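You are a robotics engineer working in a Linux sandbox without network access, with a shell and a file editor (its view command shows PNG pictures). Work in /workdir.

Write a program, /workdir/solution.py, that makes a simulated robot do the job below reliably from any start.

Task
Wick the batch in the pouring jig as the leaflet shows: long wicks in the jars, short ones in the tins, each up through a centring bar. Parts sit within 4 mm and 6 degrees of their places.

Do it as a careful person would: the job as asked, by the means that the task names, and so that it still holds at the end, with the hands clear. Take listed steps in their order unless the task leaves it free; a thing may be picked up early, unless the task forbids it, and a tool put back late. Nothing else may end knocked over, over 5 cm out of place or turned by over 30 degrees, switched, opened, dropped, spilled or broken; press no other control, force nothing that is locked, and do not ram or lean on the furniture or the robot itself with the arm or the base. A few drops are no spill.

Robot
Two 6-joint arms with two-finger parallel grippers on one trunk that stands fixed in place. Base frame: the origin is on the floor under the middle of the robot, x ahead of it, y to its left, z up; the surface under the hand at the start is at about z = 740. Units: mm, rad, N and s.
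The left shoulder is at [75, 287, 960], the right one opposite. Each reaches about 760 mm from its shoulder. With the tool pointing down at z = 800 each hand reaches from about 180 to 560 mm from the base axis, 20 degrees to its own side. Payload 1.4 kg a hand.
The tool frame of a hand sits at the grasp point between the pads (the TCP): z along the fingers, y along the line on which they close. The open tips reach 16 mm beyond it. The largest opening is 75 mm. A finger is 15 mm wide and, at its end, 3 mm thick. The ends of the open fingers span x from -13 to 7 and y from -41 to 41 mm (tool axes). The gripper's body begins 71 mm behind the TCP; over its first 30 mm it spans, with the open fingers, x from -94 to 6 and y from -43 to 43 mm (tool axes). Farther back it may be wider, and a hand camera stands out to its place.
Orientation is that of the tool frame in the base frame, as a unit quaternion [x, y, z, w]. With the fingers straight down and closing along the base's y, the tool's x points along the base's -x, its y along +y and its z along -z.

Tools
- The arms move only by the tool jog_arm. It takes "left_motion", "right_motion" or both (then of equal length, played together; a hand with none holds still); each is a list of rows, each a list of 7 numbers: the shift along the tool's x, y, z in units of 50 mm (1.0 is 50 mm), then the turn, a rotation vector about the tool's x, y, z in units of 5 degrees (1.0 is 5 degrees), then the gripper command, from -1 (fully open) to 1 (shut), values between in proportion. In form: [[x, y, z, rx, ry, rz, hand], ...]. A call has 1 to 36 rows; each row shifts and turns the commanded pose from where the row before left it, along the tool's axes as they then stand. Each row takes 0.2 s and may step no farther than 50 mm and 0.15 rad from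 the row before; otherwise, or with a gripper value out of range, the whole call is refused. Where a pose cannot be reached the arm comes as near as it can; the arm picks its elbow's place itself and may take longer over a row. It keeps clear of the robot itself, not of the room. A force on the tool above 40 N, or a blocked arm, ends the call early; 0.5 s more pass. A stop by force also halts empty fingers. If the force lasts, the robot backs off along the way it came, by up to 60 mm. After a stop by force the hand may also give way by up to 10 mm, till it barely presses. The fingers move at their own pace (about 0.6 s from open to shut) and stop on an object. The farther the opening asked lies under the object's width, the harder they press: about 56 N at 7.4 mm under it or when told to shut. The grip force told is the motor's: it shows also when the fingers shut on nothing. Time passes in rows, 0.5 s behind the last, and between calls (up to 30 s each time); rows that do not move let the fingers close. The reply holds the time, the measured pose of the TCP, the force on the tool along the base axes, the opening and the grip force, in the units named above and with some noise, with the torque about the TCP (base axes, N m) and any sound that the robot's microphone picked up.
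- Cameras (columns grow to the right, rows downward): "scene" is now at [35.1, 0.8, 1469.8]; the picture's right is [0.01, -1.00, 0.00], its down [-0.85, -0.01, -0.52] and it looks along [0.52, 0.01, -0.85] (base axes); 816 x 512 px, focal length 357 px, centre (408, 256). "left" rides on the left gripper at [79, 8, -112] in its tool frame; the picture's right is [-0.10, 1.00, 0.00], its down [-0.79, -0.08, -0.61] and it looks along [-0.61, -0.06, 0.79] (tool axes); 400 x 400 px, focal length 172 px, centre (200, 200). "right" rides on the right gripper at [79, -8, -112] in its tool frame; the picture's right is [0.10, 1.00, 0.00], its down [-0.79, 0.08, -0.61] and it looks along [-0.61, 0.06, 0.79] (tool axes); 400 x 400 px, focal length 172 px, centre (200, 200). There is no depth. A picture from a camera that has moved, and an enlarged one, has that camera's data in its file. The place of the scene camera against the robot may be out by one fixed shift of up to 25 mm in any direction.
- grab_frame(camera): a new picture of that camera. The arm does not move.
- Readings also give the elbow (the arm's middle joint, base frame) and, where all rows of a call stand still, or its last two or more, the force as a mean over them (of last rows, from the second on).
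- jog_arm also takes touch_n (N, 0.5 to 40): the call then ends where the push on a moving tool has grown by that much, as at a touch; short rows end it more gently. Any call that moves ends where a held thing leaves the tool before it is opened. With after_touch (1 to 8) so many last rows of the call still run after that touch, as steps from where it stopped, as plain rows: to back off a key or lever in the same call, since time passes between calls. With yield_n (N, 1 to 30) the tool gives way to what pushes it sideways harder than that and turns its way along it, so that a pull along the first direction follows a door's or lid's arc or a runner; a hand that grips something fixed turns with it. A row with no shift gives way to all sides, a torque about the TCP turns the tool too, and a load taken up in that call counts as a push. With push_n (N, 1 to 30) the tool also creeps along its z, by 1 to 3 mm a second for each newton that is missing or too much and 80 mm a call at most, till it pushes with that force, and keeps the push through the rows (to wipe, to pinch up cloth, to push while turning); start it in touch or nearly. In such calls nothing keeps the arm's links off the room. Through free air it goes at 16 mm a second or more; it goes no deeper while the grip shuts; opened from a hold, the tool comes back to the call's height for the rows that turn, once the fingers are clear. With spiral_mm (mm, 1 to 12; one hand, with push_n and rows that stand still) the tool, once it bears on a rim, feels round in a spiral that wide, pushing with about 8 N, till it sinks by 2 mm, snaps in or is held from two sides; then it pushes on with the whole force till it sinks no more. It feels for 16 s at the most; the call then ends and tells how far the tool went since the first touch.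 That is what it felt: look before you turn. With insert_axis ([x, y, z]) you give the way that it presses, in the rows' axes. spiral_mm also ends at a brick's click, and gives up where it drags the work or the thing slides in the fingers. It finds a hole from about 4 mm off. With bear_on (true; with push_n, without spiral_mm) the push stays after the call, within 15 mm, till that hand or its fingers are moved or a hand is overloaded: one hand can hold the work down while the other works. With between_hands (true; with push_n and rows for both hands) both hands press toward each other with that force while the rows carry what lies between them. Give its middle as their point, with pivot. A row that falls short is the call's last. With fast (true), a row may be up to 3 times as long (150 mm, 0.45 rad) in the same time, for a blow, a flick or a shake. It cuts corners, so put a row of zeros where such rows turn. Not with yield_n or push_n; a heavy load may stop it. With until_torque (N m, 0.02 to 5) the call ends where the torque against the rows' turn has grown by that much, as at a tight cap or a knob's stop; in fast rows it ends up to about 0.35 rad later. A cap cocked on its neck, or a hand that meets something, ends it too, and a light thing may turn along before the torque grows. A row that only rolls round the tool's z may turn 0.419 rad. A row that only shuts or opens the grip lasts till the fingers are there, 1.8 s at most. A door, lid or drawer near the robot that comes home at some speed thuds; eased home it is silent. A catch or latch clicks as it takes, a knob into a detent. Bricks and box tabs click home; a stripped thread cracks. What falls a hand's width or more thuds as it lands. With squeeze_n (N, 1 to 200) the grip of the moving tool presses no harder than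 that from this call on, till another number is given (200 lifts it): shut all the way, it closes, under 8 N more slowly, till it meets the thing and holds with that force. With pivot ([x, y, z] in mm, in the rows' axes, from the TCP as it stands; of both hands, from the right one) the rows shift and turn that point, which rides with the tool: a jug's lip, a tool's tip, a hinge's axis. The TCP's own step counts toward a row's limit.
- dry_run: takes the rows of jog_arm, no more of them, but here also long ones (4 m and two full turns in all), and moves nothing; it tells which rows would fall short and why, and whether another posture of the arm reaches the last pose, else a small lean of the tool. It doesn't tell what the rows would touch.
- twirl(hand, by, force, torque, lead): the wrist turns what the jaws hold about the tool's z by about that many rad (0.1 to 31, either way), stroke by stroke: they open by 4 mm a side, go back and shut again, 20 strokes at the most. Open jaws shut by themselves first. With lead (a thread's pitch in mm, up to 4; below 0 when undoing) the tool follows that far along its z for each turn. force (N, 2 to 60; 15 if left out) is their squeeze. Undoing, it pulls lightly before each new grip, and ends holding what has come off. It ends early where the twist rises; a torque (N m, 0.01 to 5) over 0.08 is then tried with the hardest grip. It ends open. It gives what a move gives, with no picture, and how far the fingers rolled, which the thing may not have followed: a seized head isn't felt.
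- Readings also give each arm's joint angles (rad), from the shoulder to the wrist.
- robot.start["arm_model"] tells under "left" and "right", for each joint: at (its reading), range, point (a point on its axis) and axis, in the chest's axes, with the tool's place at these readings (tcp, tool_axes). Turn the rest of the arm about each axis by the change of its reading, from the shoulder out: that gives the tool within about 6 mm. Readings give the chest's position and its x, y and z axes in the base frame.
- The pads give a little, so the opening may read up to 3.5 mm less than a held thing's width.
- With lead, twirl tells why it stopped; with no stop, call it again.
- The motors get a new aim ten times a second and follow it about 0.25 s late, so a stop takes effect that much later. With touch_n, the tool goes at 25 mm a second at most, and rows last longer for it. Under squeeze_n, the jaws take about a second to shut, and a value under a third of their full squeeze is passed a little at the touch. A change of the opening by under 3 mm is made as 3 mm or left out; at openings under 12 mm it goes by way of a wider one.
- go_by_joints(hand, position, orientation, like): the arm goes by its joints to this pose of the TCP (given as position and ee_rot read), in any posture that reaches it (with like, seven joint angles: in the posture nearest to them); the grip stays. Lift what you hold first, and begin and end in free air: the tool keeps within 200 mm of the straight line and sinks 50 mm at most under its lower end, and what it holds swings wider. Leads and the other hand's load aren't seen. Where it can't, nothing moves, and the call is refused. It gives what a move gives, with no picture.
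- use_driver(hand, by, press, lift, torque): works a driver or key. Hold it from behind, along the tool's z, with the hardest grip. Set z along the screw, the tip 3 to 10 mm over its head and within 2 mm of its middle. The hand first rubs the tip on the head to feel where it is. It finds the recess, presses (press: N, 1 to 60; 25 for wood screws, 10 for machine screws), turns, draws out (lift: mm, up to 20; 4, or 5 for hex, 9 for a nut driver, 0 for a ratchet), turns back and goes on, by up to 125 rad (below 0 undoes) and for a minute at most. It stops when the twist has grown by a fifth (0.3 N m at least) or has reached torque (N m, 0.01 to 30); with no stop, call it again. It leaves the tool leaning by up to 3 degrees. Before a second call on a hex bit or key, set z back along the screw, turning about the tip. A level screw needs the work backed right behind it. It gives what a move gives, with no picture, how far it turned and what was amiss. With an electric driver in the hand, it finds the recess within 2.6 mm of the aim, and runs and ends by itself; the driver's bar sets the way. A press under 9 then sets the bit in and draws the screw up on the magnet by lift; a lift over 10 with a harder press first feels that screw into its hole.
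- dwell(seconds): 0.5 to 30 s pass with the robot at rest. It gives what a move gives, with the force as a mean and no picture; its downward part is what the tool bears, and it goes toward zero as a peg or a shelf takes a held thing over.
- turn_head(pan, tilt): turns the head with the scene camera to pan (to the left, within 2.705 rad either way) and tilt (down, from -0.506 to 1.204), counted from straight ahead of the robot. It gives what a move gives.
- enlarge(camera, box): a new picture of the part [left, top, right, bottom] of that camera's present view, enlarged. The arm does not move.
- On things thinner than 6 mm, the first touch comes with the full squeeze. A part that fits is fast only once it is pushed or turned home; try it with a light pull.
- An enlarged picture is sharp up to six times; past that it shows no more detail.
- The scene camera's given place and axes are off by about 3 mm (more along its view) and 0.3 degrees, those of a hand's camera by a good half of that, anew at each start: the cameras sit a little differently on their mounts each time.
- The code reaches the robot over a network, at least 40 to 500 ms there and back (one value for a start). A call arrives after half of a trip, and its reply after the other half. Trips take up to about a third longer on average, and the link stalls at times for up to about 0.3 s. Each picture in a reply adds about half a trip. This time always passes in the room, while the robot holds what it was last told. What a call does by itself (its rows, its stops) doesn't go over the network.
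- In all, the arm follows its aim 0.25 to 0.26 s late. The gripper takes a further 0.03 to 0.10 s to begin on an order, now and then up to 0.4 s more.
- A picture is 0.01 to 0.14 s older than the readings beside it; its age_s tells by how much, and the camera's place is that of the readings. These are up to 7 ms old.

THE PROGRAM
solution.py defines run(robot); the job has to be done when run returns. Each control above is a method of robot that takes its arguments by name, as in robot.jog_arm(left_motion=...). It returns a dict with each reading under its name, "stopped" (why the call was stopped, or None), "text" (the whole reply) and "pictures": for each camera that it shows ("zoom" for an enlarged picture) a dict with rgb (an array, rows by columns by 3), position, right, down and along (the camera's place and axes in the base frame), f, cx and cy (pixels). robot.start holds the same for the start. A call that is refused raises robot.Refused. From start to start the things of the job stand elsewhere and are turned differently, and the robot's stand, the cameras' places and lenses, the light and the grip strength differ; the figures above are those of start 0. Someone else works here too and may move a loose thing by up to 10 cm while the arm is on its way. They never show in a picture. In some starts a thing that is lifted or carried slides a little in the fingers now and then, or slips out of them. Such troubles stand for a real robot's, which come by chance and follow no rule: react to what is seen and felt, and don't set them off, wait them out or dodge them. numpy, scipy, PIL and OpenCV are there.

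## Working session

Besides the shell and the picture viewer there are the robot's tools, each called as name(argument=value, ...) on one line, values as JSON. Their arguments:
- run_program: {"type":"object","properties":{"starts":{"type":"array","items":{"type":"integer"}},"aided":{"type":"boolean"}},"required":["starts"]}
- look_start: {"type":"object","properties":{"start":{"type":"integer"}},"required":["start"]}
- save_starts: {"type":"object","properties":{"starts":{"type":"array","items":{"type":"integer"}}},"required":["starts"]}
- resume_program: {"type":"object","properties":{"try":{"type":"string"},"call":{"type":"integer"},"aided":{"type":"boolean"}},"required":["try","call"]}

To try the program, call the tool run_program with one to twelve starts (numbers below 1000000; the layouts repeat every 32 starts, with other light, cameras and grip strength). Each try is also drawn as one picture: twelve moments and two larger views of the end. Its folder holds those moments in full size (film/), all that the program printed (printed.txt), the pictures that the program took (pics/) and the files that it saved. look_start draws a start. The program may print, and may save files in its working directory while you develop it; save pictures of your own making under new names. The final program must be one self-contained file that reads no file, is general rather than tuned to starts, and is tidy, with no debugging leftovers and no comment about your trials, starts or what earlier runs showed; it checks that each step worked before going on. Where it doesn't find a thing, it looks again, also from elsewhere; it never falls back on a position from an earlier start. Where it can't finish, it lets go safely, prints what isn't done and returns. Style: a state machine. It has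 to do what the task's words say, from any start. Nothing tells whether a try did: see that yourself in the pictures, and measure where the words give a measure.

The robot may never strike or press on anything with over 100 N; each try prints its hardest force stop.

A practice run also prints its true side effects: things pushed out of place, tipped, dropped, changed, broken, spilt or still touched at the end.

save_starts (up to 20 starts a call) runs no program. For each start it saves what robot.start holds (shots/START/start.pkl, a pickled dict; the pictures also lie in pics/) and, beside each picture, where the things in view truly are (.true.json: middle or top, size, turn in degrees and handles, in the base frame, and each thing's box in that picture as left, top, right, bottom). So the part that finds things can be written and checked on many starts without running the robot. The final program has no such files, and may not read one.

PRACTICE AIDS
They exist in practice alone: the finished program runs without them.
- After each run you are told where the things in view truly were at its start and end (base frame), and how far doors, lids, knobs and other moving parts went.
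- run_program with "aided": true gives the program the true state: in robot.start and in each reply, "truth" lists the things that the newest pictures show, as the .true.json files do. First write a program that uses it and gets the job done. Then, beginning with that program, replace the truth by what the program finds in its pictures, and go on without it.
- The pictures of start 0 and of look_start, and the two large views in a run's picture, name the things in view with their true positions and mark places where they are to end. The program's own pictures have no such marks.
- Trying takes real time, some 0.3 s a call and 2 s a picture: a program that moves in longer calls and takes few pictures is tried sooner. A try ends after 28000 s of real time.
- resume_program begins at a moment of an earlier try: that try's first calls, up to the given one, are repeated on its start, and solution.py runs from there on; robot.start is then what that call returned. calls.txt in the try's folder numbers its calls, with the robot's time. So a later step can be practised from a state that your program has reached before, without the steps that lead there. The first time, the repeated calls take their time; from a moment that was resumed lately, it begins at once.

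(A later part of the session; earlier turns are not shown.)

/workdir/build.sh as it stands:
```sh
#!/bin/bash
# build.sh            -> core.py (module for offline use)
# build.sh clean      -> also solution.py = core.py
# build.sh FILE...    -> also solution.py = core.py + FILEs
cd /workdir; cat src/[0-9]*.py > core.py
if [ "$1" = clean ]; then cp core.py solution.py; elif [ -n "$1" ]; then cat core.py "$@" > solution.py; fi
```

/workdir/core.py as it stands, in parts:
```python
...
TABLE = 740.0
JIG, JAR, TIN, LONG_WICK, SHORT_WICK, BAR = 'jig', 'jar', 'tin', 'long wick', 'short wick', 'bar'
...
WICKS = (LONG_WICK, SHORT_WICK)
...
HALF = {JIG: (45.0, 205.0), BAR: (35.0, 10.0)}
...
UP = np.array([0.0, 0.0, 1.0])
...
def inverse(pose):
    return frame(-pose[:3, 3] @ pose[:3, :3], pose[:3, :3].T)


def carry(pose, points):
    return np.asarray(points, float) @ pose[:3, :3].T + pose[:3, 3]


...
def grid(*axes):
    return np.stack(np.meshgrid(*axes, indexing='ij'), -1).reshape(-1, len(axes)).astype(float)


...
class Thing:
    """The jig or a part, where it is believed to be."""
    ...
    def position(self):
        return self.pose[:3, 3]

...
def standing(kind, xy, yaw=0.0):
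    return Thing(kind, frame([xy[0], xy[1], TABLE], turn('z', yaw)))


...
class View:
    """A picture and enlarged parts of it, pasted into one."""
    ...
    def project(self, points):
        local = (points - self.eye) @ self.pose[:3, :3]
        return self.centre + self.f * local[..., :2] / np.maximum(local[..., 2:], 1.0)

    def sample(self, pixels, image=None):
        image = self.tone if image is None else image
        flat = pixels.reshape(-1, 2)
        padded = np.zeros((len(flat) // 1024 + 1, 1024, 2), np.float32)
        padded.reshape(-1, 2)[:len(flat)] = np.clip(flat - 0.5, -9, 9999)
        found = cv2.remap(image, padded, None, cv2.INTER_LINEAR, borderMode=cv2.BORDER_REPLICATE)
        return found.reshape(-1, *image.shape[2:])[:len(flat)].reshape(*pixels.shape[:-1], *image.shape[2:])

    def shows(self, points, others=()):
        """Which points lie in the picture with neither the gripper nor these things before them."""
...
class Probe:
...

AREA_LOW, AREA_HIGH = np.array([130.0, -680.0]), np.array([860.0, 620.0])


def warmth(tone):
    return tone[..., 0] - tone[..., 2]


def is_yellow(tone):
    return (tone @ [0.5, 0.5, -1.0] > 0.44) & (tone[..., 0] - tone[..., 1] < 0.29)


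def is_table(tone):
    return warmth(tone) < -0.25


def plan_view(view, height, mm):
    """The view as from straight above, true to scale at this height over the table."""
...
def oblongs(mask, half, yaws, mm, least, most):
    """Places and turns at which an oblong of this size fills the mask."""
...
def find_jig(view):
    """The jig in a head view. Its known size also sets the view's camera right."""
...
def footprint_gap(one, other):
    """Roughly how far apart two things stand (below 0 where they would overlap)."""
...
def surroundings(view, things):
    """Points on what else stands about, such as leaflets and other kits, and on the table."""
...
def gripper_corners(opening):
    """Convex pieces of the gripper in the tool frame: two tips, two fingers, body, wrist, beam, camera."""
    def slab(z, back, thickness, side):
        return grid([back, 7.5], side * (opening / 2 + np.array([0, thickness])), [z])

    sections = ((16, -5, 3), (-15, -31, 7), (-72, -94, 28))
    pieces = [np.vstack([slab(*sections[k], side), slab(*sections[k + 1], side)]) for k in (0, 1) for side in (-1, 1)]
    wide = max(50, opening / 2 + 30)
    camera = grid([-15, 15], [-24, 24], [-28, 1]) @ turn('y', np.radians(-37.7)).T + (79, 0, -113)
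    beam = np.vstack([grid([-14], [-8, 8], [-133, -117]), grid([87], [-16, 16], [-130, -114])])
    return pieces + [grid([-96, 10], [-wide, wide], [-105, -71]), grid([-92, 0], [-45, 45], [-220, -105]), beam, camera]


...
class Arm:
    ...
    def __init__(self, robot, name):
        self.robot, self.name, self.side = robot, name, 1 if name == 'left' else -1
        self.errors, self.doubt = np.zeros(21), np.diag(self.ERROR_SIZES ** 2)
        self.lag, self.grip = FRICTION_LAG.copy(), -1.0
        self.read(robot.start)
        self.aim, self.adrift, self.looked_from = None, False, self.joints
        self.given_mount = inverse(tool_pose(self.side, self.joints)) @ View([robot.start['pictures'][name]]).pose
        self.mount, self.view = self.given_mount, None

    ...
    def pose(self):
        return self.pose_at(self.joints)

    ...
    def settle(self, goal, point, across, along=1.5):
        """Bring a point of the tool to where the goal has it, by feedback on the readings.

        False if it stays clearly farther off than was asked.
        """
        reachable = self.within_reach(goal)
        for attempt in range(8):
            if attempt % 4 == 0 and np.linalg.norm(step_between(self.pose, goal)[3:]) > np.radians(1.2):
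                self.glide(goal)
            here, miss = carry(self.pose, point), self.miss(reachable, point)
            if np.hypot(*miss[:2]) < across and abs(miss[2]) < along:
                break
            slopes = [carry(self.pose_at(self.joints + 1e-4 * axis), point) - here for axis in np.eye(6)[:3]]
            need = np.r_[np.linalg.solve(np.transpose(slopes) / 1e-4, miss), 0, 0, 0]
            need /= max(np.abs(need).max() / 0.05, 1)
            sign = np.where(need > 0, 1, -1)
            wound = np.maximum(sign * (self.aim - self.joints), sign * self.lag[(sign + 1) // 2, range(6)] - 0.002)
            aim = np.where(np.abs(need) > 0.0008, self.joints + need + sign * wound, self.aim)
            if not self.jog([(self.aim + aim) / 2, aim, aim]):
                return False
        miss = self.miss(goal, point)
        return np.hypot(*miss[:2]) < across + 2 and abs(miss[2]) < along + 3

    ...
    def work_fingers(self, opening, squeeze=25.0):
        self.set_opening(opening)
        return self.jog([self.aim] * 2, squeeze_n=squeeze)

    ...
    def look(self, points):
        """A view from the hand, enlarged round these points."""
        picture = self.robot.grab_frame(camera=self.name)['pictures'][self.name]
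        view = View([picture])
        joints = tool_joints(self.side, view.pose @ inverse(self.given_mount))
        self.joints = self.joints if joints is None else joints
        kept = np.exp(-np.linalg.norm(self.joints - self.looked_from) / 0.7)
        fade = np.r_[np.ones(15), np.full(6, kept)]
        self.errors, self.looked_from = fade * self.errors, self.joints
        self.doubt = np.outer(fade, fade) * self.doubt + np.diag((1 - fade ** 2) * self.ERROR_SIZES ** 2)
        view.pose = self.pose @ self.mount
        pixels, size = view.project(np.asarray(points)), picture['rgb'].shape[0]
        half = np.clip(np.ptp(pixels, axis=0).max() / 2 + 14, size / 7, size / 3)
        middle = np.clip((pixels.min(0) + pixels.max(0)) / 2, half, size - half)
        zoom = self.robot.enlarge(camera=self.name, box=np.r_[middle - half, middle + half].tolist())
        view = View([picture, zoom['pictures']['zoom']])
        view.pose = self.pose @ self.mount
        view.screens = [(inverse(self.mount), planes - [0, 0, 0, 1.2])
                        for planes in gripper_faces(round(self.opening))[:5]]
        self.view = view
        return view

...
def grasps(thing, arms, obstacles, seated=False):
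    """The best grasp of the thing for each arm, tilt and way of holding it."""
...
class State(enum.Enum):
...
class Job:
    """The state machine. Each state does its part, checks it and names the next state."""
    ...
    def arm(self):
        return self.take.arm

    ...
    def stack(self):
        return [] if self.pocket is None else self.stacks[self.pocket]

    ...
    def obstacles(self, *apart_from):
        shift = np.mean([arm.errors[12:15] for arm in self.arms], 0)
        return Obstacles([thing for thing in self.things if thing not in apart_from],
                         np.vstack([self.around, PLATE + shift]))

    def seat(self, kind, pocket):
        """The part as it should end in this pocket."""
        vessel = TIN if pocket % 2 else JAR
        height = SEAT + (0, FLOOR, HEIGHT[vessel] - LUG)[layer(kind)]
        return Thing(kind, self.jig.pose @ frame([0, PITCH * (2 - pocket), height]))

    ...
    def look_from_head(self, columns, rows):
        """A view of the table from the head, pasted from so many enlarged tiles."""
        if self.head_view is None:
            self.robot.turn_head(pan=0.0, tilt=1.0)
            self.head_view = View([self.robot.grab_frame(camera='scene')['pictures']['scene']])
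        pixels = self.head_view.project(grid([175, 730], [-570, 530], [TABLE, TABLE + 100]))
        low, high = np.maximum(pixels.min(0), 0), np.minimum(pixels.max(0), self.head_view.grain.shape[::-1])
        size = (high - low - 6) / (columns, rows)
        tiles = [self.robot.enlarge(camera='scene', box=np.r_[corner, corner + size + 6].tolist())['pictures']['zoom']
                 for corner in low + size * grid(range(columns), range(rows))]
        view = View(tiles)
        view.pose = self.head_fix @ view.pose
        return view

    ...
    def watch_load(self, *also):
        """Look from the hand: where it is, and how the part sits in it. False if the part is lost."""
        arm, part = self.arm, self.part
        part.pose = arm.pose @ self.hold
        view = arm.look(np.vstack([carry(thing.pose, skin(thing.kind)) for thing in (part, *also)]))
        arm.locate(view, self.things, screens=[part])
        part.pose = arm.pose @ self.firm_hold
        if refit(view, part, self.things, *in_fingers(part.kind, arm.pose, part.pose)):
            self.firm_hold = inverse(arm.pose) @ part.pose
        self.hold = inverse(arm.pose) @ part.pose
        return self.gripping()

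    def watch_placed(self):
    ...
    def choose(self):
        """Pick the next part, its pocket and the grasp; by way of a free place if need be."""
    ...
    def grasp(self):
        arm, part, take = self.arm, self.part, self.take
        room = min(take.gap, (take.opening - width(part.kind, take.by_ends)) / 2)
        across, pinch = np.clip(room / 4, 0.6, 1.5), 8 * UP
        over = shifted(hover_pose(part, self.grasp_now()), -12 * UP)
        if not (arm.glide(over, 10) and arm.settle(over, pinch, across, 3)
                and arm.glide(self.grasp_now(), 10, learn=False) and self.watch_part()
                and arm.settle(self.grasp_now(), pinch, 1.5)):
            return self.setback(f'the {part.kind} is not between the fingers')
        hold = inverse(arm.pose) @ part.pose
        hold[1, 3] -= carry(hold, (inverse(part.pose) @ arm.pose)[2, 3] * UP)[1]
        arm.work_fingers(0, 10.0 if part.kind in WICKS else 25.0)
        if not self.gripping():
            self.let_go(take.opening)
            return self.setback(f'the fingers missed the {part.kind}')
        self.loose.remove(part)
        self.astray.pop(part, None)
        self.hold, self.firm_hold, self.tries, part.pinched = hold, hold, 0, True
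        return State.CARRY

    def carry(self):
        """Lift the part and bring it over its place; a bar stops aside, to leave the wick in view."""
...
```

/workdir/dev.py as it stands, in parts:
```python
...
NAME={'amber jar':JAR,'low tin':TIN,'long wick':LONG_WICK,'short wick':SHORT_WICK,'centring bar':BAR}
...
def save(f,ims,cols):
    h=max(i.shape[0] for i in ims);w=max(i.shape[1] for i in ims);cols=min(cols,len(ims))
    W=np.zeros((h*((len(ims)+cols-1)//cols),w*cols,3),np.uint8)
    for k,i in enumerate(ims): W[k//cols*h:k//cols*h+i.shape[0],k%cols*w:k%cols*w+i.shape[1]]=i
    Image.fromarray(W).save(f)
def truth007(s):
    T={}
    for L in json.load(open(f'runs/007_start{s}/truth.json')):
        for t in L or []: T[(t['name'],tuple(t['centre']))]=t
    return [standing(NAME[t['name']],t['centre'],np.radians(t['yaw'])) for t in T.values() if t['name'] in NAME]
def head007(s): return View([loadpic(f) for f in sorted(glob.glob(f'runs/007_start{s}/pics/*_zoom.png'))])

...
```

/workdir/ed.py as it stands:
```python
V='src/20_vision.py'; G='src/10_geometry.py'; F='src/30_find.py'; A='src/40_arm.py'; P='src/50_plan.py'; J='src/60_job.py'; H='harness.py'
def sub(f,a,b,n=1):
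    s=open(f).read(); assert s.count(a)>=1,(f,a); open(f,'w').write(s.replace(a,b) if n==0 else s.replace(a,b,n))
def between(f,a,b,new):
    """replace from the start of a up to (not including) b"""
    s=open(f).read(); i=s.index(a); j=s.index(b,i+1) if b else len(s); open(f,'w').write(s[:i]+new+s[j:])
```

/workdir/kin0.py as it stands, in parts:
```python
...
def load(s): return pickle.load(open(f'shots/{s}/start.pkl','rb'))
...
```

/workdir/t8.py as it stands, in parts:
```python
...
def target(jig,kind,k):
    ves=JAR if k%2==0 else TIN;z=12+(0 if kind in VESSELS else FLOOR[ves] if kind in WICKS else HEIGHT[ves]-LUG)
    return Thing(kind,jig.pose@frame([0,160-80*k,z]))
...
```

```bash
cd /workdir && cp -r src src_v15 && cat > e1.py <<'E'
from ed import *
# A
sub(F,"AREA_LOW, AREA_HIGH = np.array([130.0, -680.0]), np.array([860.0, 620.0])\n","AREA_LOW, AREA_HIGH = np.array([130.0, -680.0]), np.array([860.0, 620.0])\nCLOTH_TONE = np.array([4.56, 4.81, 5.02])\n")
sub(F,"def is_yellow(tone):",'''def colour_cast(view):
    """How far the camera's colours are off, judged by the blue cloth on the table."""
    tone = view.tone[::4, ::4][view.grain[::4, ::4] > 0]
    by_warmth = tone[np.argsort(warmth(tone))]
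    return np.median(by_warmth[len(tone) // 25:len(tone) // 5], 0) - CLOTH_TONE


def is_yellow(tone):''')
sub(A,"self.mount, self.view = self.given_mount, None","self.mount, self.view, self.cast = self.given_mount, None, None")
sub(A,"        view = View([picture, zoom['pictures']['zoom']])\n        view.pose = self.pose @ self.mount\n","        view = View([picture, zoom['pictures']['zoom']])\n        self.cast = colour_cast(view) if self.cast is None else self.cast\n        view.pose, view.tone = self.pose @ self.mount, view.tone - np.float32(self.cast)\n")
sub(J,"        view.pose = self.head_fix @ view.pose\n","        view.pose, view.tone = self.head_fix @ view.pose, view.tone - np.float32(colour_cast(view))\n")
# B
sub(J,'''        hold = inverse(arm.pose) @ part.pose
        hold[1, 3] -= carry(hold, (inverse(part.pose) @ arm.pose)[2, 3] * UP)[1]
        arm.work_fingers(0, 10.0 if part.kind in WICKS else 25.0)
''','''        arm.work_fingers(0, 10.0 if part.kind in WICKS else 25.0)
        hold = inverse(arm.pose) @ part.pose
        hold[1, 3] -= carry(hold, (inverse(part.pose) @ arm.pose)[2, 3] * UP)[1]
''')
# C
between(A,"    sections = (","    wide = max",'''    tip, finger = ((16, -5, 3), (-15, -32, 7)), ((-15, -32, 7), (-53, -96, 26), (-72, -96, 26))
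    pieces = [np.vstack([slab(*section, side) for section in piece]) for piece in (tip, finger) for side in (-1, 1)]
''')
sub(A,"            wound = np.maximum(sign * (self.aim - self.joints), sign * self.lag[(sign + 1) // 2, range(6)] - 0.002)\n",
"            lag = sign * self.lag[(sign + 1) // 2, range(6)]\n            wound = np.clip(sign * (self.aim - self.joints), lag - 0.002, lag + 0.02)\n")
# harness
sub(H,"if extra: print('TEXT', extra)","if extra: _say('TEXT', extra)")
E
python e1.py && ./build.sh && python - <<'E'
import json
for s in range(32):
    T={}
    for c in ('scene','left','right'):
        for t in json.load(open(f'/workdir/shots/{s}/pics/000_{c}.true.json')): T[(t['name'],tuple(t.get('centre',t.get('top'))))]=t
    import collections
    print(s,dict(collections.Counter(k[0] for k in T)))
print(json.load(open(f'/workdir/shots/0/pics/000_scene.true.json'))[:2])
E
grep -l "grasps(" t*.py
```

```text
t8.pyTraceback (most recent call last):
  File "<stdin>", line 5, in <module>
TypeError: string indices must be integers, not 'str'
```

```bash
cd /workdir && python - <<'E'
import json,collections
d=json.load(open(f'/workdir/shots/0/pics/000_scene.true.json')); print(str(d)[:900])
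for s in range(32):
    T={}
    for c in ('scene','left','right'):
        d=json.load(open(f'/workdir/shots/{s}/pics/000_{c}.true.json'))
        for t in d['things'] if 'things' in d else []: T[(t['name'],tuple(t.get('centre',t.get('top'))))]=t
    C=collections.Counter(k[0] for k in T)
    print(s,[C.pop(n,0) for n in ('amber jar','low tin','long wick','short wick','centring bar')],list(C)[:6] if s<4 else '')
E
cat t8.py
```

```text
{'time_s': 0.0, 'things': [{'name': 'amber jar', 'centre': [393.0, 210.0, 774.0], 'size': [54.0, 54.0, 68.0], 'yaw': 167.0, 'tilt': 0, 'foot_top_z': [740.0, 808.0], 'box': [320, 278, 330, 299]}, {'name': 'long wick', 'centre': [314.0, -145.0, 789.0], 'size': [20.0, 20.0, 98.0], 'yaw': -59.0, 'tilt': 0, 'foot_top_z': [740.0, 838.0], 'box': [475, 307, 490, 330]}, {'name': 'low tin', 'centre': [627.0, -93.0, 760.0], 'size': [54.0, 54.0, 40.0], 'yaw': 71.0, 'tilt': 0, 'foot_top_z': [740.0, 780.0], 'box': [438, 191, 461, 217]}, {'name': 'centring bar', 'centre': [321.0, 36.0, 748.0], 'size': [70.0, 20.0, 16.0], 'yaw': 36.0, 'tilt': 0, 'foot_top_z': [740.0, 756.0], 'box': [382, 304, 408, 335]}, {'name': 'amber jar', 'centre': [559.0, 133.0, 774.0], 'size': [54.0, 54.0, 68.0], 'yaw': 13.0, 'tilt': 0, 'foot_top_z': [740.0, 808.0]}, {'name': 'long wick', 'centre': [462.0, -261.0, 789.0], 'size': 
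0 [3, 2, 3, 1, 4] ['rotor hub', 'rotor vane']
1 [3, 2, 3, 2, 5] ['rotor vane']
2 [3, 2, 3, 2, 5] ['rotor vane']
3 [3, 2, 3, 2, 5] ['rotor hub']
4 [3, 2, 3, 2, 5] 
5 [3, 2, 3, 2, 5] 
6 [3, 2, 3, 2, 4] 
7 [3, 2, 3, 2, 5] 
8 [3, 2, 3, 2, 5] 
9 [3, 2, 3, 2, 5] 
10 [3, 2, 3, 2, 5] 
11 [3, 2, 3, 2, 5] 
12 [3, 2, 3, 2, 5] 
13 [3, 2, 3, 2, 5] 
14 [3, 2, 3, 2, 5] 
15 [3, 2, 3, 2, 5] 
16 [3, 2, 3, 2, 5] 
17 [3, 2, 3, 2, 5] 
18 [3, 2, 3, 2, 5] 
19 [3, 2, 3, 2, 5] 
20 [3, 2, 3, 2, 5] 
21 [3, 2, 3, 2, 4] 
22 [3, 2, 3, 2, 5] 
23 [3, 2, 3, 2, 5] 
24 [3, 2, 3, 2, 5] 
25 [3, 2, 3, 2, 5] 
26 [3, 2, 3, 2, 5] 
27 [3, 2, 2, 2, 5] 
28 [3, 2, 3, 2, 5] 
29 [3, 2, 3, 2, 5] 
30 [3, 2, 3, 2, 5] 
31 [3, 2, 3, 2, 5] 
from dev import *
class Fake:
    def __init__(s,st): s.start=st
STEPS=((TIN,(1,3)),(JAR,(0,2,4)),(SHORT_WICK,(1,3)),(LONG_WICK,(0,2,4)),(BAR,(1,3)),(BAR,(0,2,4)))
def target(jig,kind,k):
    ves=JAR if k%2==0 else TIN;z=12+(0 if kind in VESSELS else FLOOR[ves] if kind in WICKS else HEIGHT[ves]-LUG)
    return Thing(kind,jig.pose@frame([0,160-80*k,z]))
def sim(s,jig,F,around,cloth):
    R=Fake(pickle.load(open(f'shots/0/start.pkl','rb')));arms=[Arm(R,h) for h in ('left','right')]
    other=np.vstack([around,PLATE]);loose=list(F);stacks=[[] for _ in range(5)];out=[]
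    for kind,ks in STEPS:
        ks=list(ks)
        while ks:
            placed=[t for st in stacks for t in st];cand=[t for t in loose if t.kind==kind]
            if not cand: break
            takes={t:grasps(t,arms,Obstacles([jig]+placed+[o for o in loose if o is not t],other)) for t in cand}
            puts={k:grasps(target(jig,kind,k),arms,Obstacles([jig]+loose+[o for o in placed if kind!=BAR or o not in stacks[k]],other),True) for k in ks}
            P={(t,k):pair_up(takes[t],puts[k]) for t in cand for k in ks}
            n=min(len(cand),len(ks))
            best=min((list(zip(ts,kk)) for ts in itertools.permutations(cand,n) for kk in itertools.combinations(ks,n)),key=lambda a:sum(min(P[x][0],25) for x in a))
            t,k=min(best,key=lambda x:P[x][0]);c,a,b=P[t,k]
            if c<25: out.append('%s%d %s%d%s c%.0f g%.0f'%(kind[0],k,a.arm.name[0],np.degrees(a.tilt).round(),'E' if a.by_ends else '',c,a.gap))
            else:
                so=stopovers(kind,cloth,arms,Obstacles([jig]+placed+[o for o in loose if o is not t],other))
                r=min(((pair_up(takes[t],g)[0]+pair_up(g,puts[k])[0],p,pair_up(takes[t],g)[1]) for p,g in so),key=lambda r:r[0],default=(np.inf,))
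                out.append('\n     %s%d RELAY(%.0f) c%.0f takes %d puts %d at %s %d %s\n    '%(kind,k,c,r[0],len(takes[t]),len(puts[k]),t.position[:2].round(),np.degrees(heading(t.pose)),(r[2].by_ends,round(float(r[2].gap),1)) if r[0]<99 else 'FAIL'))
            loose.remove(t);ks.remove(k);stacks[k].append(target(jig,kind,k))
    print(s,jig.position[:2].round(),' | '.join(out))
if __name__=='__main__':
  for s in map(int,sys.argv[1:]):
    t0=time.time();v=head007(s);v.pose,jig,F=pickle.load(open(f'v/head{s}.pkl','rb'))
    jt=standing(JIG,[385+50*round((jig.position[0]-385)/50),20+50*round((jig.position[1]-20)/50)]);v.pose=jt.pose@inverse(jig.pose)@v.pose;F=truth007(s)
    sim(s,jt,F,*surroundings(v,F+[jt]));print('   %.0fs'%(time.time()-t0))
```

```bash
cd /workdir && nproc && cat > mklay.py <<'E'
from dev import *
L={}
for s in range(32):
    T={}; jigs=[]
    for n in [n for n in map(int,os.listdir('shots')) if n%32==s]:
        for c in ('scene','left','right'):
            for t in json.load(open(f'shots/{n}/pics/000_{c}.true.json'))['things']: T[(t['name'],tuple(t['centre']))]=t
    st=pickle.load(open(f'shots/{s}/start.pkl','rb')); v=View([st['pictures']['scene']]); v.tone=v.tone-np.float32(colour_cast(v))
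    parts=[standing(NAME[t['name']],t['centre'],np.radians(t['yaw'])) for t in T.values() if t['name'] in NAME]
    if os.path.exists(f'runs/007_start{s}'): v=head007(s); parts=truth007(s)
    jig=find_jig(v)
    if jig is None:
        flat=plan_view(v,20,3.0); xy,yaw=oblongs((warmth(flat)>0.2)&~is_yellow(flat),HALF[JIG],[0.0],3.0,0.2,1)[0]; jig=standing(JIG,xy,yaw); print('rough')
    jt=standing(JIG,[385+50*round((jig.position[0]-385)/50),20+50*round((jig.position[1]-20)/50)]); v.pose=jt.pose@inverse(jig.pose)@v.pose
    around,cloth=surroundings(v,parts+[jt])
    oth=[t for t in T.values() if t['name'] not in NAME]
    print(s,jig.position[:2].round(),jt.position[:2],len(parts),len(around),len(cloth),'min gap to jig %.0f'%min(footprint_gap(p,jt) for p in parts),set(t['name'] for t in oth))
    L[s]=(jt.pose,[(p.kind,p.pose) for p in parts],around,cloth)
pickle.dump(L,open('layouts.pkl','wb'))
E
python mklay.py
```

```text
2
0 [476.  15.] [485.  20.] 15 1952 1201 min gap to jig -1 {'rotor vane', 'rotor hub'}
rough
1 [427. -20.] [435. -30.] 15 1814 1268 min gap to jig 5 {'rotor vane'}
2 [373.  13.] [385.  20.] 15 1935 1400 min gap to jig 1 {'rotor vane'}
3 [437. 125.] [435. 120.] 15 2353 1505 min gap to jig 11 {'rotor hub'}
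4 [400.  13.] [385.  20.] 15 1830 1476 min gap to jig 9 {'leaflet'}
5 [422. 113.] [435. 120.] 15 2490 1450 min gap to jig 5 {'rotor vane', 'rotor hub'}
6 [442. 179.] [435. 170.] 15 3073 1502 min gap to jig 0 {'rotor vane', 'rotor hub'}
7 [391.  74.] [385.  70.] 15 2318 1559 min gap to jig 3 {'rotor vane'}
8 [424.  68.] [435.  70.] 15 1924 1399 min gap to jig 1 {'rotor vane'}
9 [398. -78.] [385. -80.] 15 1246 1329 min gap to jig 17 {'rotor vane'}
10 [388. 111.] [385. 120.] 15 2523 1604 min gap to jig 2 {'rotor vane'}
11 [425. 131.] [435. 120.] 15 2503 1449 min gap to jig 5 {'rotor hub'}
12 [430. -86.] [435. -80.] 15 2433 1558 min gap to jig 1 {'rotor vane', 'rotor hub'}
13 [428.  59.] [435.  70.] 15 2250 1909 min gap to jig 8 {'rotor vane'}
14 [388.  61.] [385.  70.] 15 3117 1205 min gap to jig 10 {'rotor vane'}
15 [477.  25.] [485.  20.] 15 2642 1281 min gap to jig 4 {'rotor vane', 'rotor hub'}
16 [391. -91.] [385. -80.] 15 1764 1487 min gap to jig 23 {'rotor vane'}
rough
17 [427. 295.] [435. 320.] 18 2053 1224 min gap to jig -45 {'leaflet'}
18 [432. -22.] [435. -30.] 15 2763 1166 min gap to jig 3 {'rotor vane'}Traceback (most recent call last):
  File "/workdir/mklay.py", line 13, in <module>
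    flat=plan_view(v,20,3.0); xy,yaw=oblongs((warmth(flat)>0.2)&~is_yellow(flat),HALF[JIG],[0.0],3.0,0.2,1)[0]; jig=standing(JIG,xy,yaw); print('rough')
                                     ~~~~~~~~~~~~~~~~~~~~~~~~~~~~~~~~~~~~~~~~~~~~~~~~~~~~~~~~~~~~~~~~~~~~~~^^^
IndexError: list index out of range
```

```bash
cd /workdir && python - <<'E'
from ed import *
sub('mklay.py',"T[(t['name'],tuple(t['centre']))]=t","T.update({} if any(k[0]==t['name'] and np.linalg.norm(np.subtract(k[1],t['centre']))<6 for k in T) else {(t['name'],tuple(t['centre'])):t})")
between('mklay.py',"    if jig is None:","    jt=",'''    if jig is None:
        C=[standing(JIG,xy) for xy in grid([385,435,485],np.arange(-180,330,50))]; C=[c for c in C if min(footprint_gap(p,c) for p in parts)>-3]
        def wood(c):
            t=v.sample(v.project(carry(c.pose,grid(np.arange(-40,41,10),np.arange(-200,201,10),[20])))); return np.mean(warmth(t)>.15)-np.mean(is_table(t))
        jig=max(C,key=wood); print('rough',len(C))
''')
sub('mklay.py',"    print(s,","    if s>16: print(s,")
E
python mklay.py
```

```text
rough 12
rough 7
17 [ 385. -180.] [ 385. -180.] 15 2756 1247 min gap to jig 56 {'leaflet'}
18 [432. -22.] [435. -30.] 15 2763 1166 min gap to jig 3 {'rotor vane'}
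rough 3
19 [435. -80.] [435. -80.] 15 1042 3772 min gap to jig 12 {'rotor vane'}
20 [384. -38.] [385. -30.] 15 2598 1222 min gap to jig 12 {'rotor vane'}
rough 2
21 [ 435. -130.] [ 435. -130.] 15 1306 3772 min gap to jig 8 {'rotor vane', 'rotor hub'}
22 [436.  56.] [435.  70.] 15 2735 1177 min gap to jig 1 {'rotor vane', 'rotor hub'}
23 [480. 115.] [485. 120.] 15 3552 1558 min gap to jig 6 {'rotor hub'}
24 [444.  67.] [435.  70.] 15 3776 1573 min gap to jig 1 {'rotor hub'}
rough 9
25 [435. -30.] [435. -30.] 15 312 3772 min gap to jig 7 {'rotor vane'}
26 [381.  26.] [385.  20.] 15 2624 1531 min gap to jig 5 {'rotor vane'}
27 [385. -23.] [385. -30.] 14 1780 1365 min gap to jig 1 {'rotor vane'}
28 [395. -88.] [385. -80.] 15 1607 1213 min gap to jig 10 {'rotor vane'}
rough 3
29 [385. -30.] [385. -30.] 15 468 3772 min gap to jig 12 {'rotor vane'}
rough 7
30 [435.  70.] [435.  70.] 15 648 3772 min gap to jig 7 {'rotor vane'}
31 [437. -39.] [435. -30.] 15 1979 1086 min gap to jig 5 {'rotor vane'}
```

```bash
cd /workdir && python - <<'E'
from ed import *
sub(F,"    tone = view.tone[::4, ::4][view.grain[::4, ::4] > 0]\n","    points = grid(np.arange(250, 650, 5), np.arange(-450, 450, 5), [TABLE])\n    tone = view.sample(view.project(points[view.shows(points)]))\n")
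sub(F,"by_warmth[len(tone) // 25:len(tone) // 5]","by_warmth[len(tone) // 20:len(tone) // 3]")
sub(A,"        self.cast = colour_cast(view) if self.cast is None else self.cast\n        view.pose, view.tone = self.pose @ self.mount, view.tone - np.float32(self.cast)\n","        view.pose = self.pose @ self.mount\n        self.cast = colour_cast(view) if self.cast is None else self.cast\n        view.tone -= self.cast\n")
sub(J,"        view.pose, view.tone = self.head_fix @ view.pose, view.tone - np.float32(colour_cast(view))\n","        view.pose = self.head_fix @ view.pose\n        view.tone -= colour_cast(view)\n")
sub('mklay.py',"if s>16: print(s,","if s in(1,17,19,21,25,29,30): print(s,")
E
./build.sh; python mklay.py; cat t22.py
```

```text
rough 12
1 [435. -30.] [435. -30.] 15 1831 1516 min gap to jig 5 {'rotor vane'}
rough 7
17 [ 385. -180.] [ 385. -180.] 15 2796 1244 min gap to jig 56 {'leaflet'}
19 [ 442. -119.] [ 435. -130.] 15 2164 920 min gap to jig -19 {'rotor vane'}
21 [ 432. -118.] [ 435. -130.] 15 2143 1159 min gap to jig 8 {'rotor vane', 'rotor hub'}
25 [435. -42.] [435. -30.] 15 1913 996 min gap to jig 7 {'rotor vane'}
29 [380. -21.] [385. -30.] 15 1910 1290 min gap to jig 12 {'rotor vane'}
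30 [439.  62.] [435.  70.] 15 2721 884 min gap to jig 7 {'rotor vane'}
# survey views of runs with the found things
from dev import *
ims=[]
for a in sys.argv[1:]:
    run,n=a.split(':'); rec=record(run)
    job,R,_=snapshot(rec,int(n),'survey')
    while R.log[R.n][0]!='enlarge' or R.log[R.n][1]['camera']!='scene':
        if R.log[R.n][0]=='grab_frame' and R.log[R.n][1]['camera']=='scene': job.head_view=View([reply(R.log[R.n][2])['pictures']['scene']])
        R.n+=1
    if job.head_view is None: job.head_view=View([reply(next(l[2] for l in R.log if l[0]=='grab_frame'))['pictures']['scene']])
    job.park=lambda arm: None
    views=[]; f=job.look_from_head; job.look_from_head=lambda *a: views.append(f(*a)) or views[-1]
    job.survey(); v=views[0]
    print(a,collections.Counter(t.kind for t in job.loose), 'table tone',np.median(v.tone.reshape(-1,3),0))
    im=overlay(v,job.things); ims.append(cv2.resize(im,None,fx=1500/im.shape[1],fy=1500/im.shape[1],interpolation=cv2.INTER_AREA))
save('v/m.png',ims,1)
```

```bash
cd /workdir && python - <<'E'
import pickle
from core import *
L=pickle.load(open('layouts.pkl','rb')); L[19]=(standing(JIG,[435,-80]).pose,*L[19][1:]); pickle.dump(L,open('layouts.pkl','wb'))
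E
cat > plansim.py <<'E'
from dev import *
import core
L=pickle.load(open('layouts.pkl','rb'))
class Fake:
    Refused=Refused
    def __init__(s,st): s.start=st
def make(s):
    job=Job(Fake(pickle.load(open('shots/0/start.pkl','rb'))))
    jp,parts,job.around,job.cloth=L[s]; job.jig=Thing(JIG,jp); job.loose=[Thing(k,p) for k,p in parts]; job.calibrated=True
    return job
def sim(s):
    job=make(s); out=[]; t0=time.process_time(); core.print=lambda *a: out.append('!!'+' '.join(map(str,a))); gaps=[]; slow=0
    while True:
        t1=time.process_time(); r=job.choose(); slow=max(slow,time.process_time()-t1)
        if r is not State.APPROACH: break
        t,p,part=job.take,job.put,job.part; g=min(t.gap,p.gap); gaps.append(g)
        note='%s%s'%({JAR:'J',TIN:'T',LONG_WICK:'L',SHORT_WICK:'S',BAR:'B'}[part.kind],'>' if job.pocket is None else job.pocket)
        note+='%s%s%s'%('t%.0f'%np.degrees(t.tilt) if t.tilt>0.2 else '','E'*t.by_ends,'g%.0f/%.0f'%(t.gap,p.gap) if g<7 else '')
        out.append(note); part.pose=job.target.pose
        if job.pocket is not None: job.loose.remove(part); job.stack.append(part)
    return '%2d %s | %.0fs max %.0f'%(s,' '.join(out),time.process_time()-t0,slow)
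if __name__=='__main__':
    import multiprocessing as mp
    S=list(map(int,sys.argv[1:])) or range(32)
    for r in mp.Pool(2).imap(sim,S): print(r,flush=True)
E
export OMP_NUM_THREADS=1 OPENBLAS_NUM_THREADS=1; time python plansim.py
```

```text
 0 T3g10/6 T1t38g14/5 J0 J2t24 J4t44 S1 S3t38 L4 L0t24 L2t24 B1 B3t24 B0t24 B4t38 B2t32E | 3s max 0
 1 T3g13/6 T1t24g18/5 J0 J2 J4t16 S1 S3t32 L4 L2 L0t32 B3 B1 B2t24 B4 B0t44E | 3s max 0
 2 T1g13/6 T3g27/6 J0 J2 J4t24 S3 S1t24 L4 L2 L0t38 B3t16 B1t24 B4 B2t44 !!Setback: no hand can take the bar | 6s max 2
 3 T1t24g22/5 T3t32g25/6 J0 J2 J4t16 S3 S1 L4 L0t24 L2t32 B1 B3 B2 B4t32 B0t44E | 3s max 0
 4 T3g38/6 T1g15/6 J0 J2 J4t24 S1 S3 L4 L2 L0 B1t16 B3t16 B0g5/38 B2g4/38 B4g4/38 | 4s max 1
 5 T3t24g16/5 T1t32g12/6 J0 J2 J4t16 S1 S3t32 L0 L4 L2t24 B1 B3 B0t16 B2t24 B4t24 | 3s max 0
 6 T1t24g14/5 T3t32g15/6 J2 J0 J4 S1 S3 L4 L2t24 L0t24 B1 B3 B0t16 B2t24 B4t38 | 3s max 0
 7 T3g21/6 T1g16/6 J2 J0 J4t24 S3 S1 L4 L2 L0t32 B3 B1t16 B0 B4 B2 | 3s max 1
 8 T3g13/6 T1t24g24/5 J2 J0 J4t32 S1 S3 L4 L0 L2t24 B1 B3 B2 B4t32 B0t50E | 3s max 0
 9 T3g15/6 T1g14/6 J4 J0 J2t16 S1 S3t32 L4 L2 L0t16 B1 B3 B0t32 B2g4/38 B4Eg5/39 | 4s max 0
10 T1g17/6 T3t24g46/5 J2 J0 J4 S1 S3 L4 L0 L2t24 B1 B3 B2t16 B4t24 B0g2/38 | 3s max 0
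11 T3t32g15/6 T1t24g12/5 J0 J2 J4t24 S3 S1 L4 L0 L2t24 B1 B3 B4 B0g7/38 B2g5/38 | 3s max 0
12 T1g16/6 T3t32g16/6 J0 J4 J2t32 S1 S3t38 L4 L2 L0t24 B3 B1 B4 B2 B0t32 | 3s max 0
13 T3g16/6 T1t32g14/6 J0 J4t24 J2t24 S1 S3t24 L4 L2t24 L0t24 B1 B3 B0 B2t16 B4 | 3s max 0
14 T1g12/6 T3g11/6 J0 J4 J2t24 S1 S3 L4 L2 L0t32 B3 B1t16 B0 B4g5/38 B2g3/38 | 4s max 1
15 T3t24g19/5 T1t44g13/6 J0 J2t24 J4t38 S1 S3t32 L4 L2t24 L0t32 B1 B3t16 B4 B2t16 B0t38Eg6/54 | 3s max 0
16 T3g15/6 T1g24/6 J4 J2t16 J0t24 S3 S1 L4 L2 L0t16 B3 B1 B4t16g6/38 B0g5/38 B2t32E | 3s max 0
17 T1t32g13/6 T3t44g12/6 J0 J2t32 J4t32 S1t24 S3t50 L0t44 L2t44 !!Setback: no hand can take the long wick | 4s max 1
18 T3t16g13/5 T1t16g21/5 J0 J4t24 J2t32 S1 S3t32 L2 L4 L0t24 B3 B1 B0t24 B2t24 B4t16 | 3s max 0
19 T3g21/6 T1t16g25/5 J4t24 J0t32 J2t32 S1 S3t32 L4 L2 L0t24 B3 B1 B0 B2 B4t38Eg6/54 | 3s max 0
20 T1g13/6 T3t32g9/6 J2 J4 J0t24 S1 S3t24 L2 L4 L0t24 B3 B1t24 B0 B4g5/38 !!Setback: no hand can take the bar | 6s max 2
21 T3g14/6 T1t24g19/5 J0 J4t24 J2t32 S3 S1 L4 L2 L0t16 B3 B1 B4t16 B2t24g7/38 B0t32E | 3s max 0
22 T1t32g17/6 T3t24g9/5 J0 J2t24 J4t32 S3 S1 L4 L2t24 L0t32 B1 B3 B0 B4 B2t32 | 3s max 0
23 T3t44g13/6 T1t44g8/6 J0 J2t32 J4t32 S1 S3t24 L4t16 L2 L0t32 B1 B3t16 B0t16 B4t24 B2t24 | 3s max 0
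24 T3t24g15/5 T1t32g12/6 J0 J2 J4t24 S1 S3t24 L4 L0t32 L2t38 B3 B1 B0t16 B2t24 !!Setback: no hand can take the bar | 5s max 2
25 T3g13/6 T1t24g22/5 J0 J2 J4t44 S1 S3t32 L4 L2 L0t32 B3 B1 B4 B0t16 B2t50 | 3s max 0
26 T3g14/6 T1g15/6 J0 J2 J4t32 S3 S1t24 L4 L2 L0t38 B1t16 B3t24 B4g6/38 B2g5/38 B0t24g2/38 | 4s max 1
27 T3g14/6 T1t24g14/5 J4 J2 J0t16 S1 S3t24 L4 L2 !!Setback: no long wick is in view | 3s max 0
28 T3g15/6 T1t16g9/5 J4 J2t24 J0t32 S3 S1 L4 L2 L0t16 B1 B3g7/23 B2g5/38 B4g5/38 B0g4/38 | 4s max 0
29 T3g16/6 T1t24g45/5 J2 J0 J4t24 S1 S3t24 L4 L2 L0t24 B3 B1t16 B0 B2 B4g4/38 | 4s max 0
30 T3t24g13/5 T1t32g13/6 J0 J2t24 J4t24 S1 S3 L4 L2t24 L0t32 B1 B3 B4 B0 B2 | 3s max 0
31 T1g15/6 T3g10/6 J4 J0t16 J2t32 S1 S3t24 L4 L2 L0t32 B1 B3 B0 B2 B4 | 3s max 0
real	0m59.236s
user	1m55.867s
sys	0m0.211s
```

```bash
cd /workdir && export OMP_NUM_THREADS=1 && python - <<'E'
from plansim import *
for s in (0,9,12,21,23,6):
    job=make(s); job.loose=[]
    for k in range(5): job.stacks[k]=[job.seat(JAR if k%2==0 else TIN,k)]
    o=[]
    for k in range(5):
        g=grasps(job.seat(LONG_WICK if k%2==0 else SHORT_WICK,k),job.arms,job.obstacles(),True)
        o.append(' '.join('%s%.0f(%.1f)'%(a,np.degrees(b.tilt),b.cost) for a in 'lr' for b in sorted([v for kk,v in g.items() if kk[0][0]==a],key=lambda v:v.tilt)[:1]))
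    print(s,job.jig.position[:2],o)
ims=[np.array(Image.open(f'shots/{s}/pics/000_scene.png').convert('RGB')) for s in (17,113,19,115)]
save('v/m.png',ims,2)
E
```

```text
0 [485.  20.] ['l0(1.1) r44(7.8)', 'l0(1.1) r32(3.2)', 'l0(3.7) r24(2.2)', 'l24(4.4) r0(1.2)', 'l38(5.7) r0(1.1)']
9 [385. -80.] ['l0(1.1) r0(2.7)', 'l0(1.1) r0(1.1)', 'l0(2.7) r0(1.1)', 'l24(6.0) r0(1.1)', 'l44(5.3) r0(1.1)']
12 [435. -80.] ['l0(1.1) r24(2.3)', 'l0(1.2) r0(1.2)', 'l24(2.3) r0(1.1)', 'l32(5.1) r0(1.1)', 'l50(6.8) r0(1.1)']
21 [ 435. -130.] ['l0(1.2) r0(2.9)', 'l0(4.1) r0(1.1)', 'l32(2.8) r0(1.1)', 'l44(4.8) r0(1.1)', 'r0(1.1)']
23 [485. 120.] ['l0(1.1)', 'l0(1.1) r50(5.7)', 'l0(1.2) r38(3.5)', 'l0(1.6) r24(2.4)', 'l24(3.7) r0(3.0)']
6 [435. 170.] ['l0(1.1)', 'l0(1.1) r50(7.2)', 'l0(1.1) r38(4.0)', 'l0(1.1) r24(2.1)', 'l0(1.2) r0(1.3)']
```

View /workdir/v/m.png

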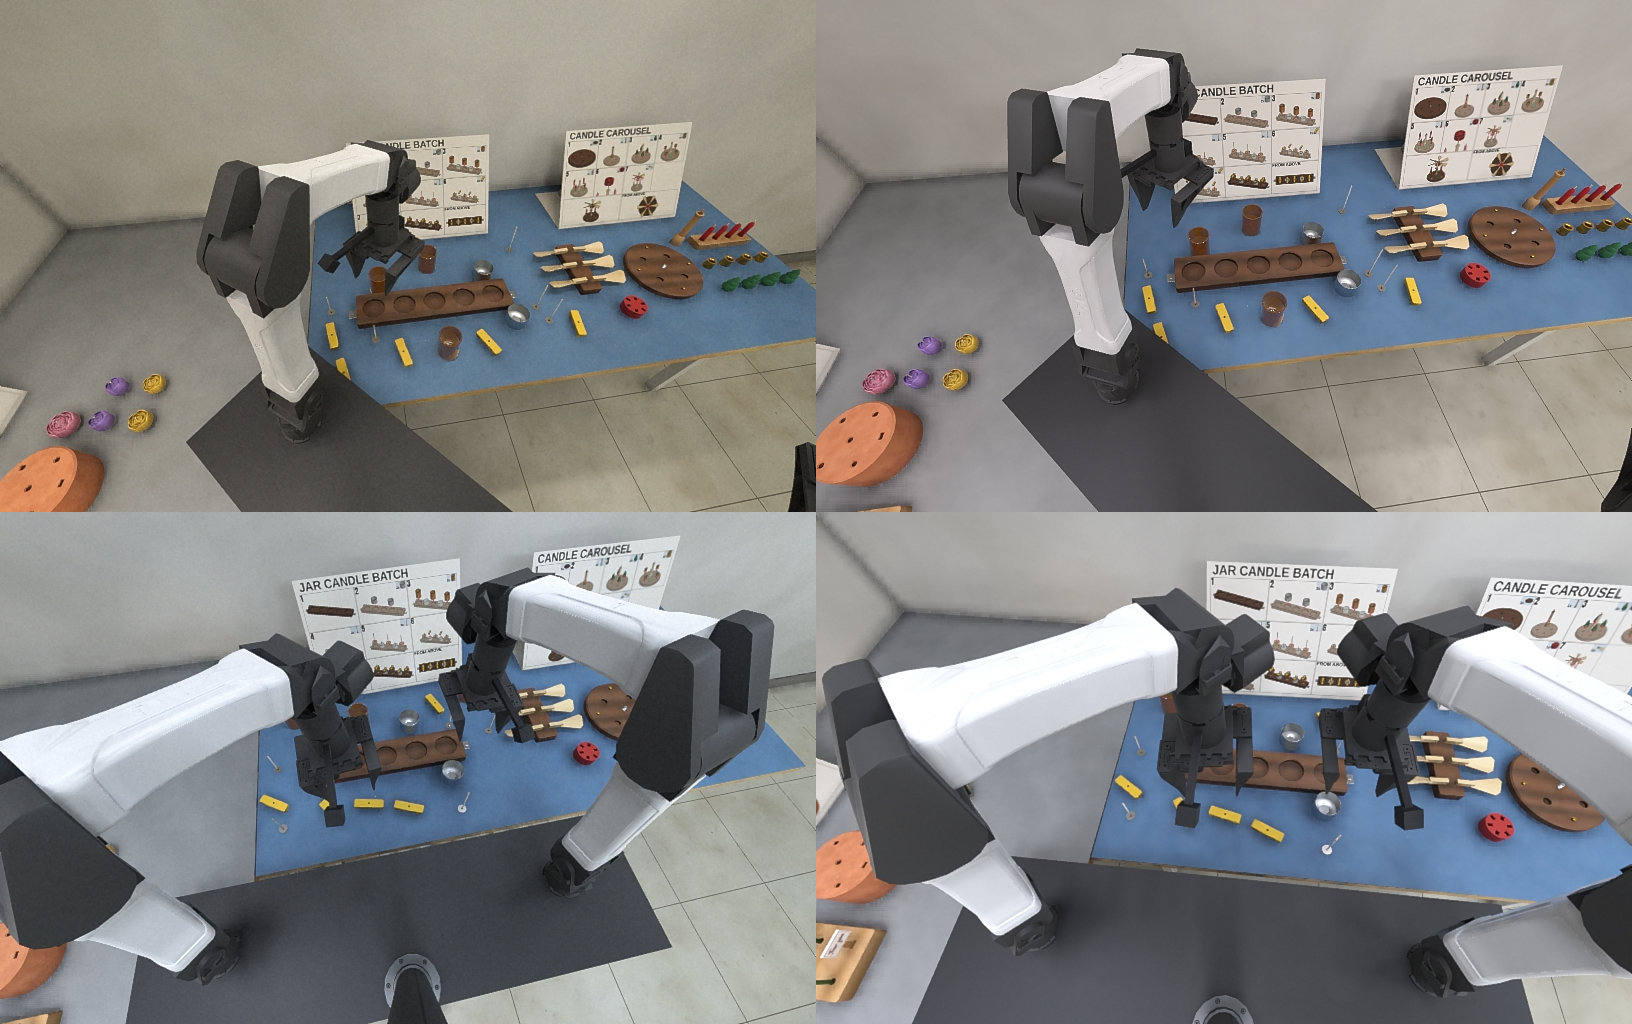

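```bash
cd /workdir && python - <<'E'
from dev import *
for s in list(range(32))+[113]:
    st=pickle.load(open(f'shots/{s}/start.pkl','rb'))
    T=json.load(open(f'shots/{s}/pics/000_scene.true.json'))['things']
    P=np.array([t['centre'] for t in T if t['name'] in NAME])
    print(s,st['head pan, tilt'],P.min(0)[:2],P.max(0)[:2],[(t['name'][6:],t['yaw']) for t in T if t['name'] not in NAME][:3])
    if s in (17,): print(st['left_position'],st['right_position'],st['chest position'],st['chest axes']); print([(t['name'],t['centre'],t['yaw']) for t in T])
E
```

```text
0 [0.01, 1.025] [ 314. -261.] [647. 304.] [('hub', -90.0), ('vane', -90.0), ('vane', 90.0)]
1 [0.058, 1.19] [ 262. -310.] [597. 228.] [('vane', 90.0)]
2 [-0.047, 1.108] [ 232. -291.] [562. 286.] [('vane', 90.0)]
3 [0.122, 1.056] [ 272. -192.] [615. 378.] [('hub', -90.0)]
4 [0.185, 1.112] [ 237. -267.] [558. 324.] [('t', -94.0)]
5 [0.309, 1.098] [ 274. -165.] [615. 417.] [('vane', 90.0)]
6 [0.141, 1.072] [ 263. -145.] [545. 373.] [('hub', -90.0), ('vane', -90.0)]
7 [0.332, 1.133] [ 254. -219.] [567. 326.] [('vane', 90.0)]
8 [0.272, 1.107] [ 231. -209.] [600. 397.] [('vane', 90.0)]
9 [-0.389, 1.117] [ 215. -458.] [575. 210.] [('vane', 90.0)]
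10 [0.414, 1.148] [ 254. -235.] [587. 413.] [('vane', -90.0)]
11 [0.325, 0.901] [ 257. -162.] [602. 402.] [('hub', -90.0)]
12 [-0.106, 1.066] [ 282. -335.] [613. 233.] [('hub', -90.0)]
13 [0.147, 1.073] [ 265. -271.] [597. 324.] [('vane', 90.0)]
14 [0.103, 1.098] [ 228. -216.] [565. 331.] [('vane', 90.0)]
15 [0.051, 1.03] [ 308. -276.] [620. 320.] [('hub', -90.0)]
16 [-0.426, 1.087] [ 217. -366.] [564. 172.] [('vane', 90.0)]
17 [0.635, 0.834] [188. -41.] [779. 489.] []
[312.6, 352.1, 960.9] [314.7, -349.3, 958.0] [-0.1, -0.2, 959.8] [[1.0, -0.0002, 0.0], [0.0002, 1.0, 0.0], [0.0, 0.0, 1.0]]
[('amber jar', [382.0, 188.0, 774.0], 132.0), ('long wick', [606.0, 20.0, 789.0], -59.0), ('centring bar', [188.0, 345.0, 748.0], 60.0), ('low tin', [635.0, 231.0, 760.0], -15.0), ('short wick', [289.0, 489.0, 775.0], -32.0), ('centring bar', [239.0, 434.0, 748.0], 55.0), ('amber jar', [424.0, 436.0, 774.0], 76.0), ('long wick', [626.0, 63.0, 789.0], -71.0), ('centring bar', [309.0, 267.0, 748.0], -122.0), ('low tin', [554.0, 90.0, 760.0], 99.0), ('short wick', [299.0, 345.0, 775.0], -84.0), ('centring bar', [453.0, 117.0, 748.0], 71.0), ('amber jar', [568.0, 377.0, 774.0], 9.0), ('long wick', [779.0, 211.0, 789.0], -80.0), ('centring bar', [635.0, -41.0, 748.0], 35.0)]
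18 [-0.012, 1.065] [ 237. -299.] [608. 251.] [('vane', 90.0)]
19 [-0.199, 1.08] [ 263. -323.] [603. 253.] [('vane', 90.0)]
20 [-0.258, 1.089] [ 211. -364.] [565. 240.] [('vane', 90.0)]
21 [-0.091, 1.044] [ 260. -430.] [613. 178.] [('vane', 90.0), ('vane', 90.0)]
22 [0.298, 0.955] [ 279. -194.] [598. 363.] [('hub', -90.0)]
23 [0.206, 1.016] [ 349. -139.] [662. 389.] [('hub', -90.0)]
24 [-0.03, 0.988] [ 260. -181.] [625. 352.] [('hub', -90.0)]
25 [-0.323, 0.953] [ 245. -326.] [638. 245.] [('vane', 90.0)]
26 [-0.15, 1.119] [ 209. -301.] [619. 281.] [('vane', 90.0)]
27 [-0.169, 1.127] [ 229. -323.] [570. 222.] [('vane', 90.0), ('vane', 90.0)]
28 [-0.194, 1.108] [ 209. -350.] [623. 226.] [('vane', 90.0)]
29 [-0.058, 1.089] [ 202. -402.] [589. 284.] [('vane', 90.0)]
30 [-0.051, 0.995] [ 276. -228.] [613. 328.] [('vane', 90.0)]
31 [-0.093, 1.077] [ 269. -401.] [635. 249.] [('vane', 90.0)]
113 [0.663, 0.93] [188. -40.] [779. 489.] [('t', -46.0)]
```

look_start(start=17)

```text
t: 0.0
left_position: [312.6, 352.1, 960.9]
left_ee_rot: [0.005, 1.0, 0.004, 0.001]
left_force: [-0.6, -0.3, 0.2]
left_ft_torque: [0.0, 0.01, -0.02]
left_opening: 75.0
left_gripper_force: 0.1
left_joint angles: [-0.168, 0.108, 0.0, 1.785, 1.243, 1.58, -0.178]
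left_elbow: [108.0, 308.1, 1222.0]
right_position: [314.7, -349.3, 958.0]
right_ee_rot: [0.002, 1.0, -0.004, -0.005]
right_force: [-0.4, -0.4, -0.3]
right_ft_torque: [0.01, -0.03, 0.0]
right_opening: 75.0
right_gripper_force: 0.1
right_joint angles: [-0.157, 0.129, 0.0, 1.778, 1.244, 1.581, -0.155]
right_elbow: [112.8, -307.9, 1222.0]
chest position: [-0.1, -0.2, 959.8]
chest axes: [[1.0, -0.0002, 0.0], [0.0002, 1.0, 0.0], [0.0, 0.0, 1.0]]
head pan, tilt: [0.635, 0.834]
pictures: runs/018_start17/pics/000_scene.png, runs/018_start17/pics/000_right.png, runs/018_start17/pics/000_left.png
```

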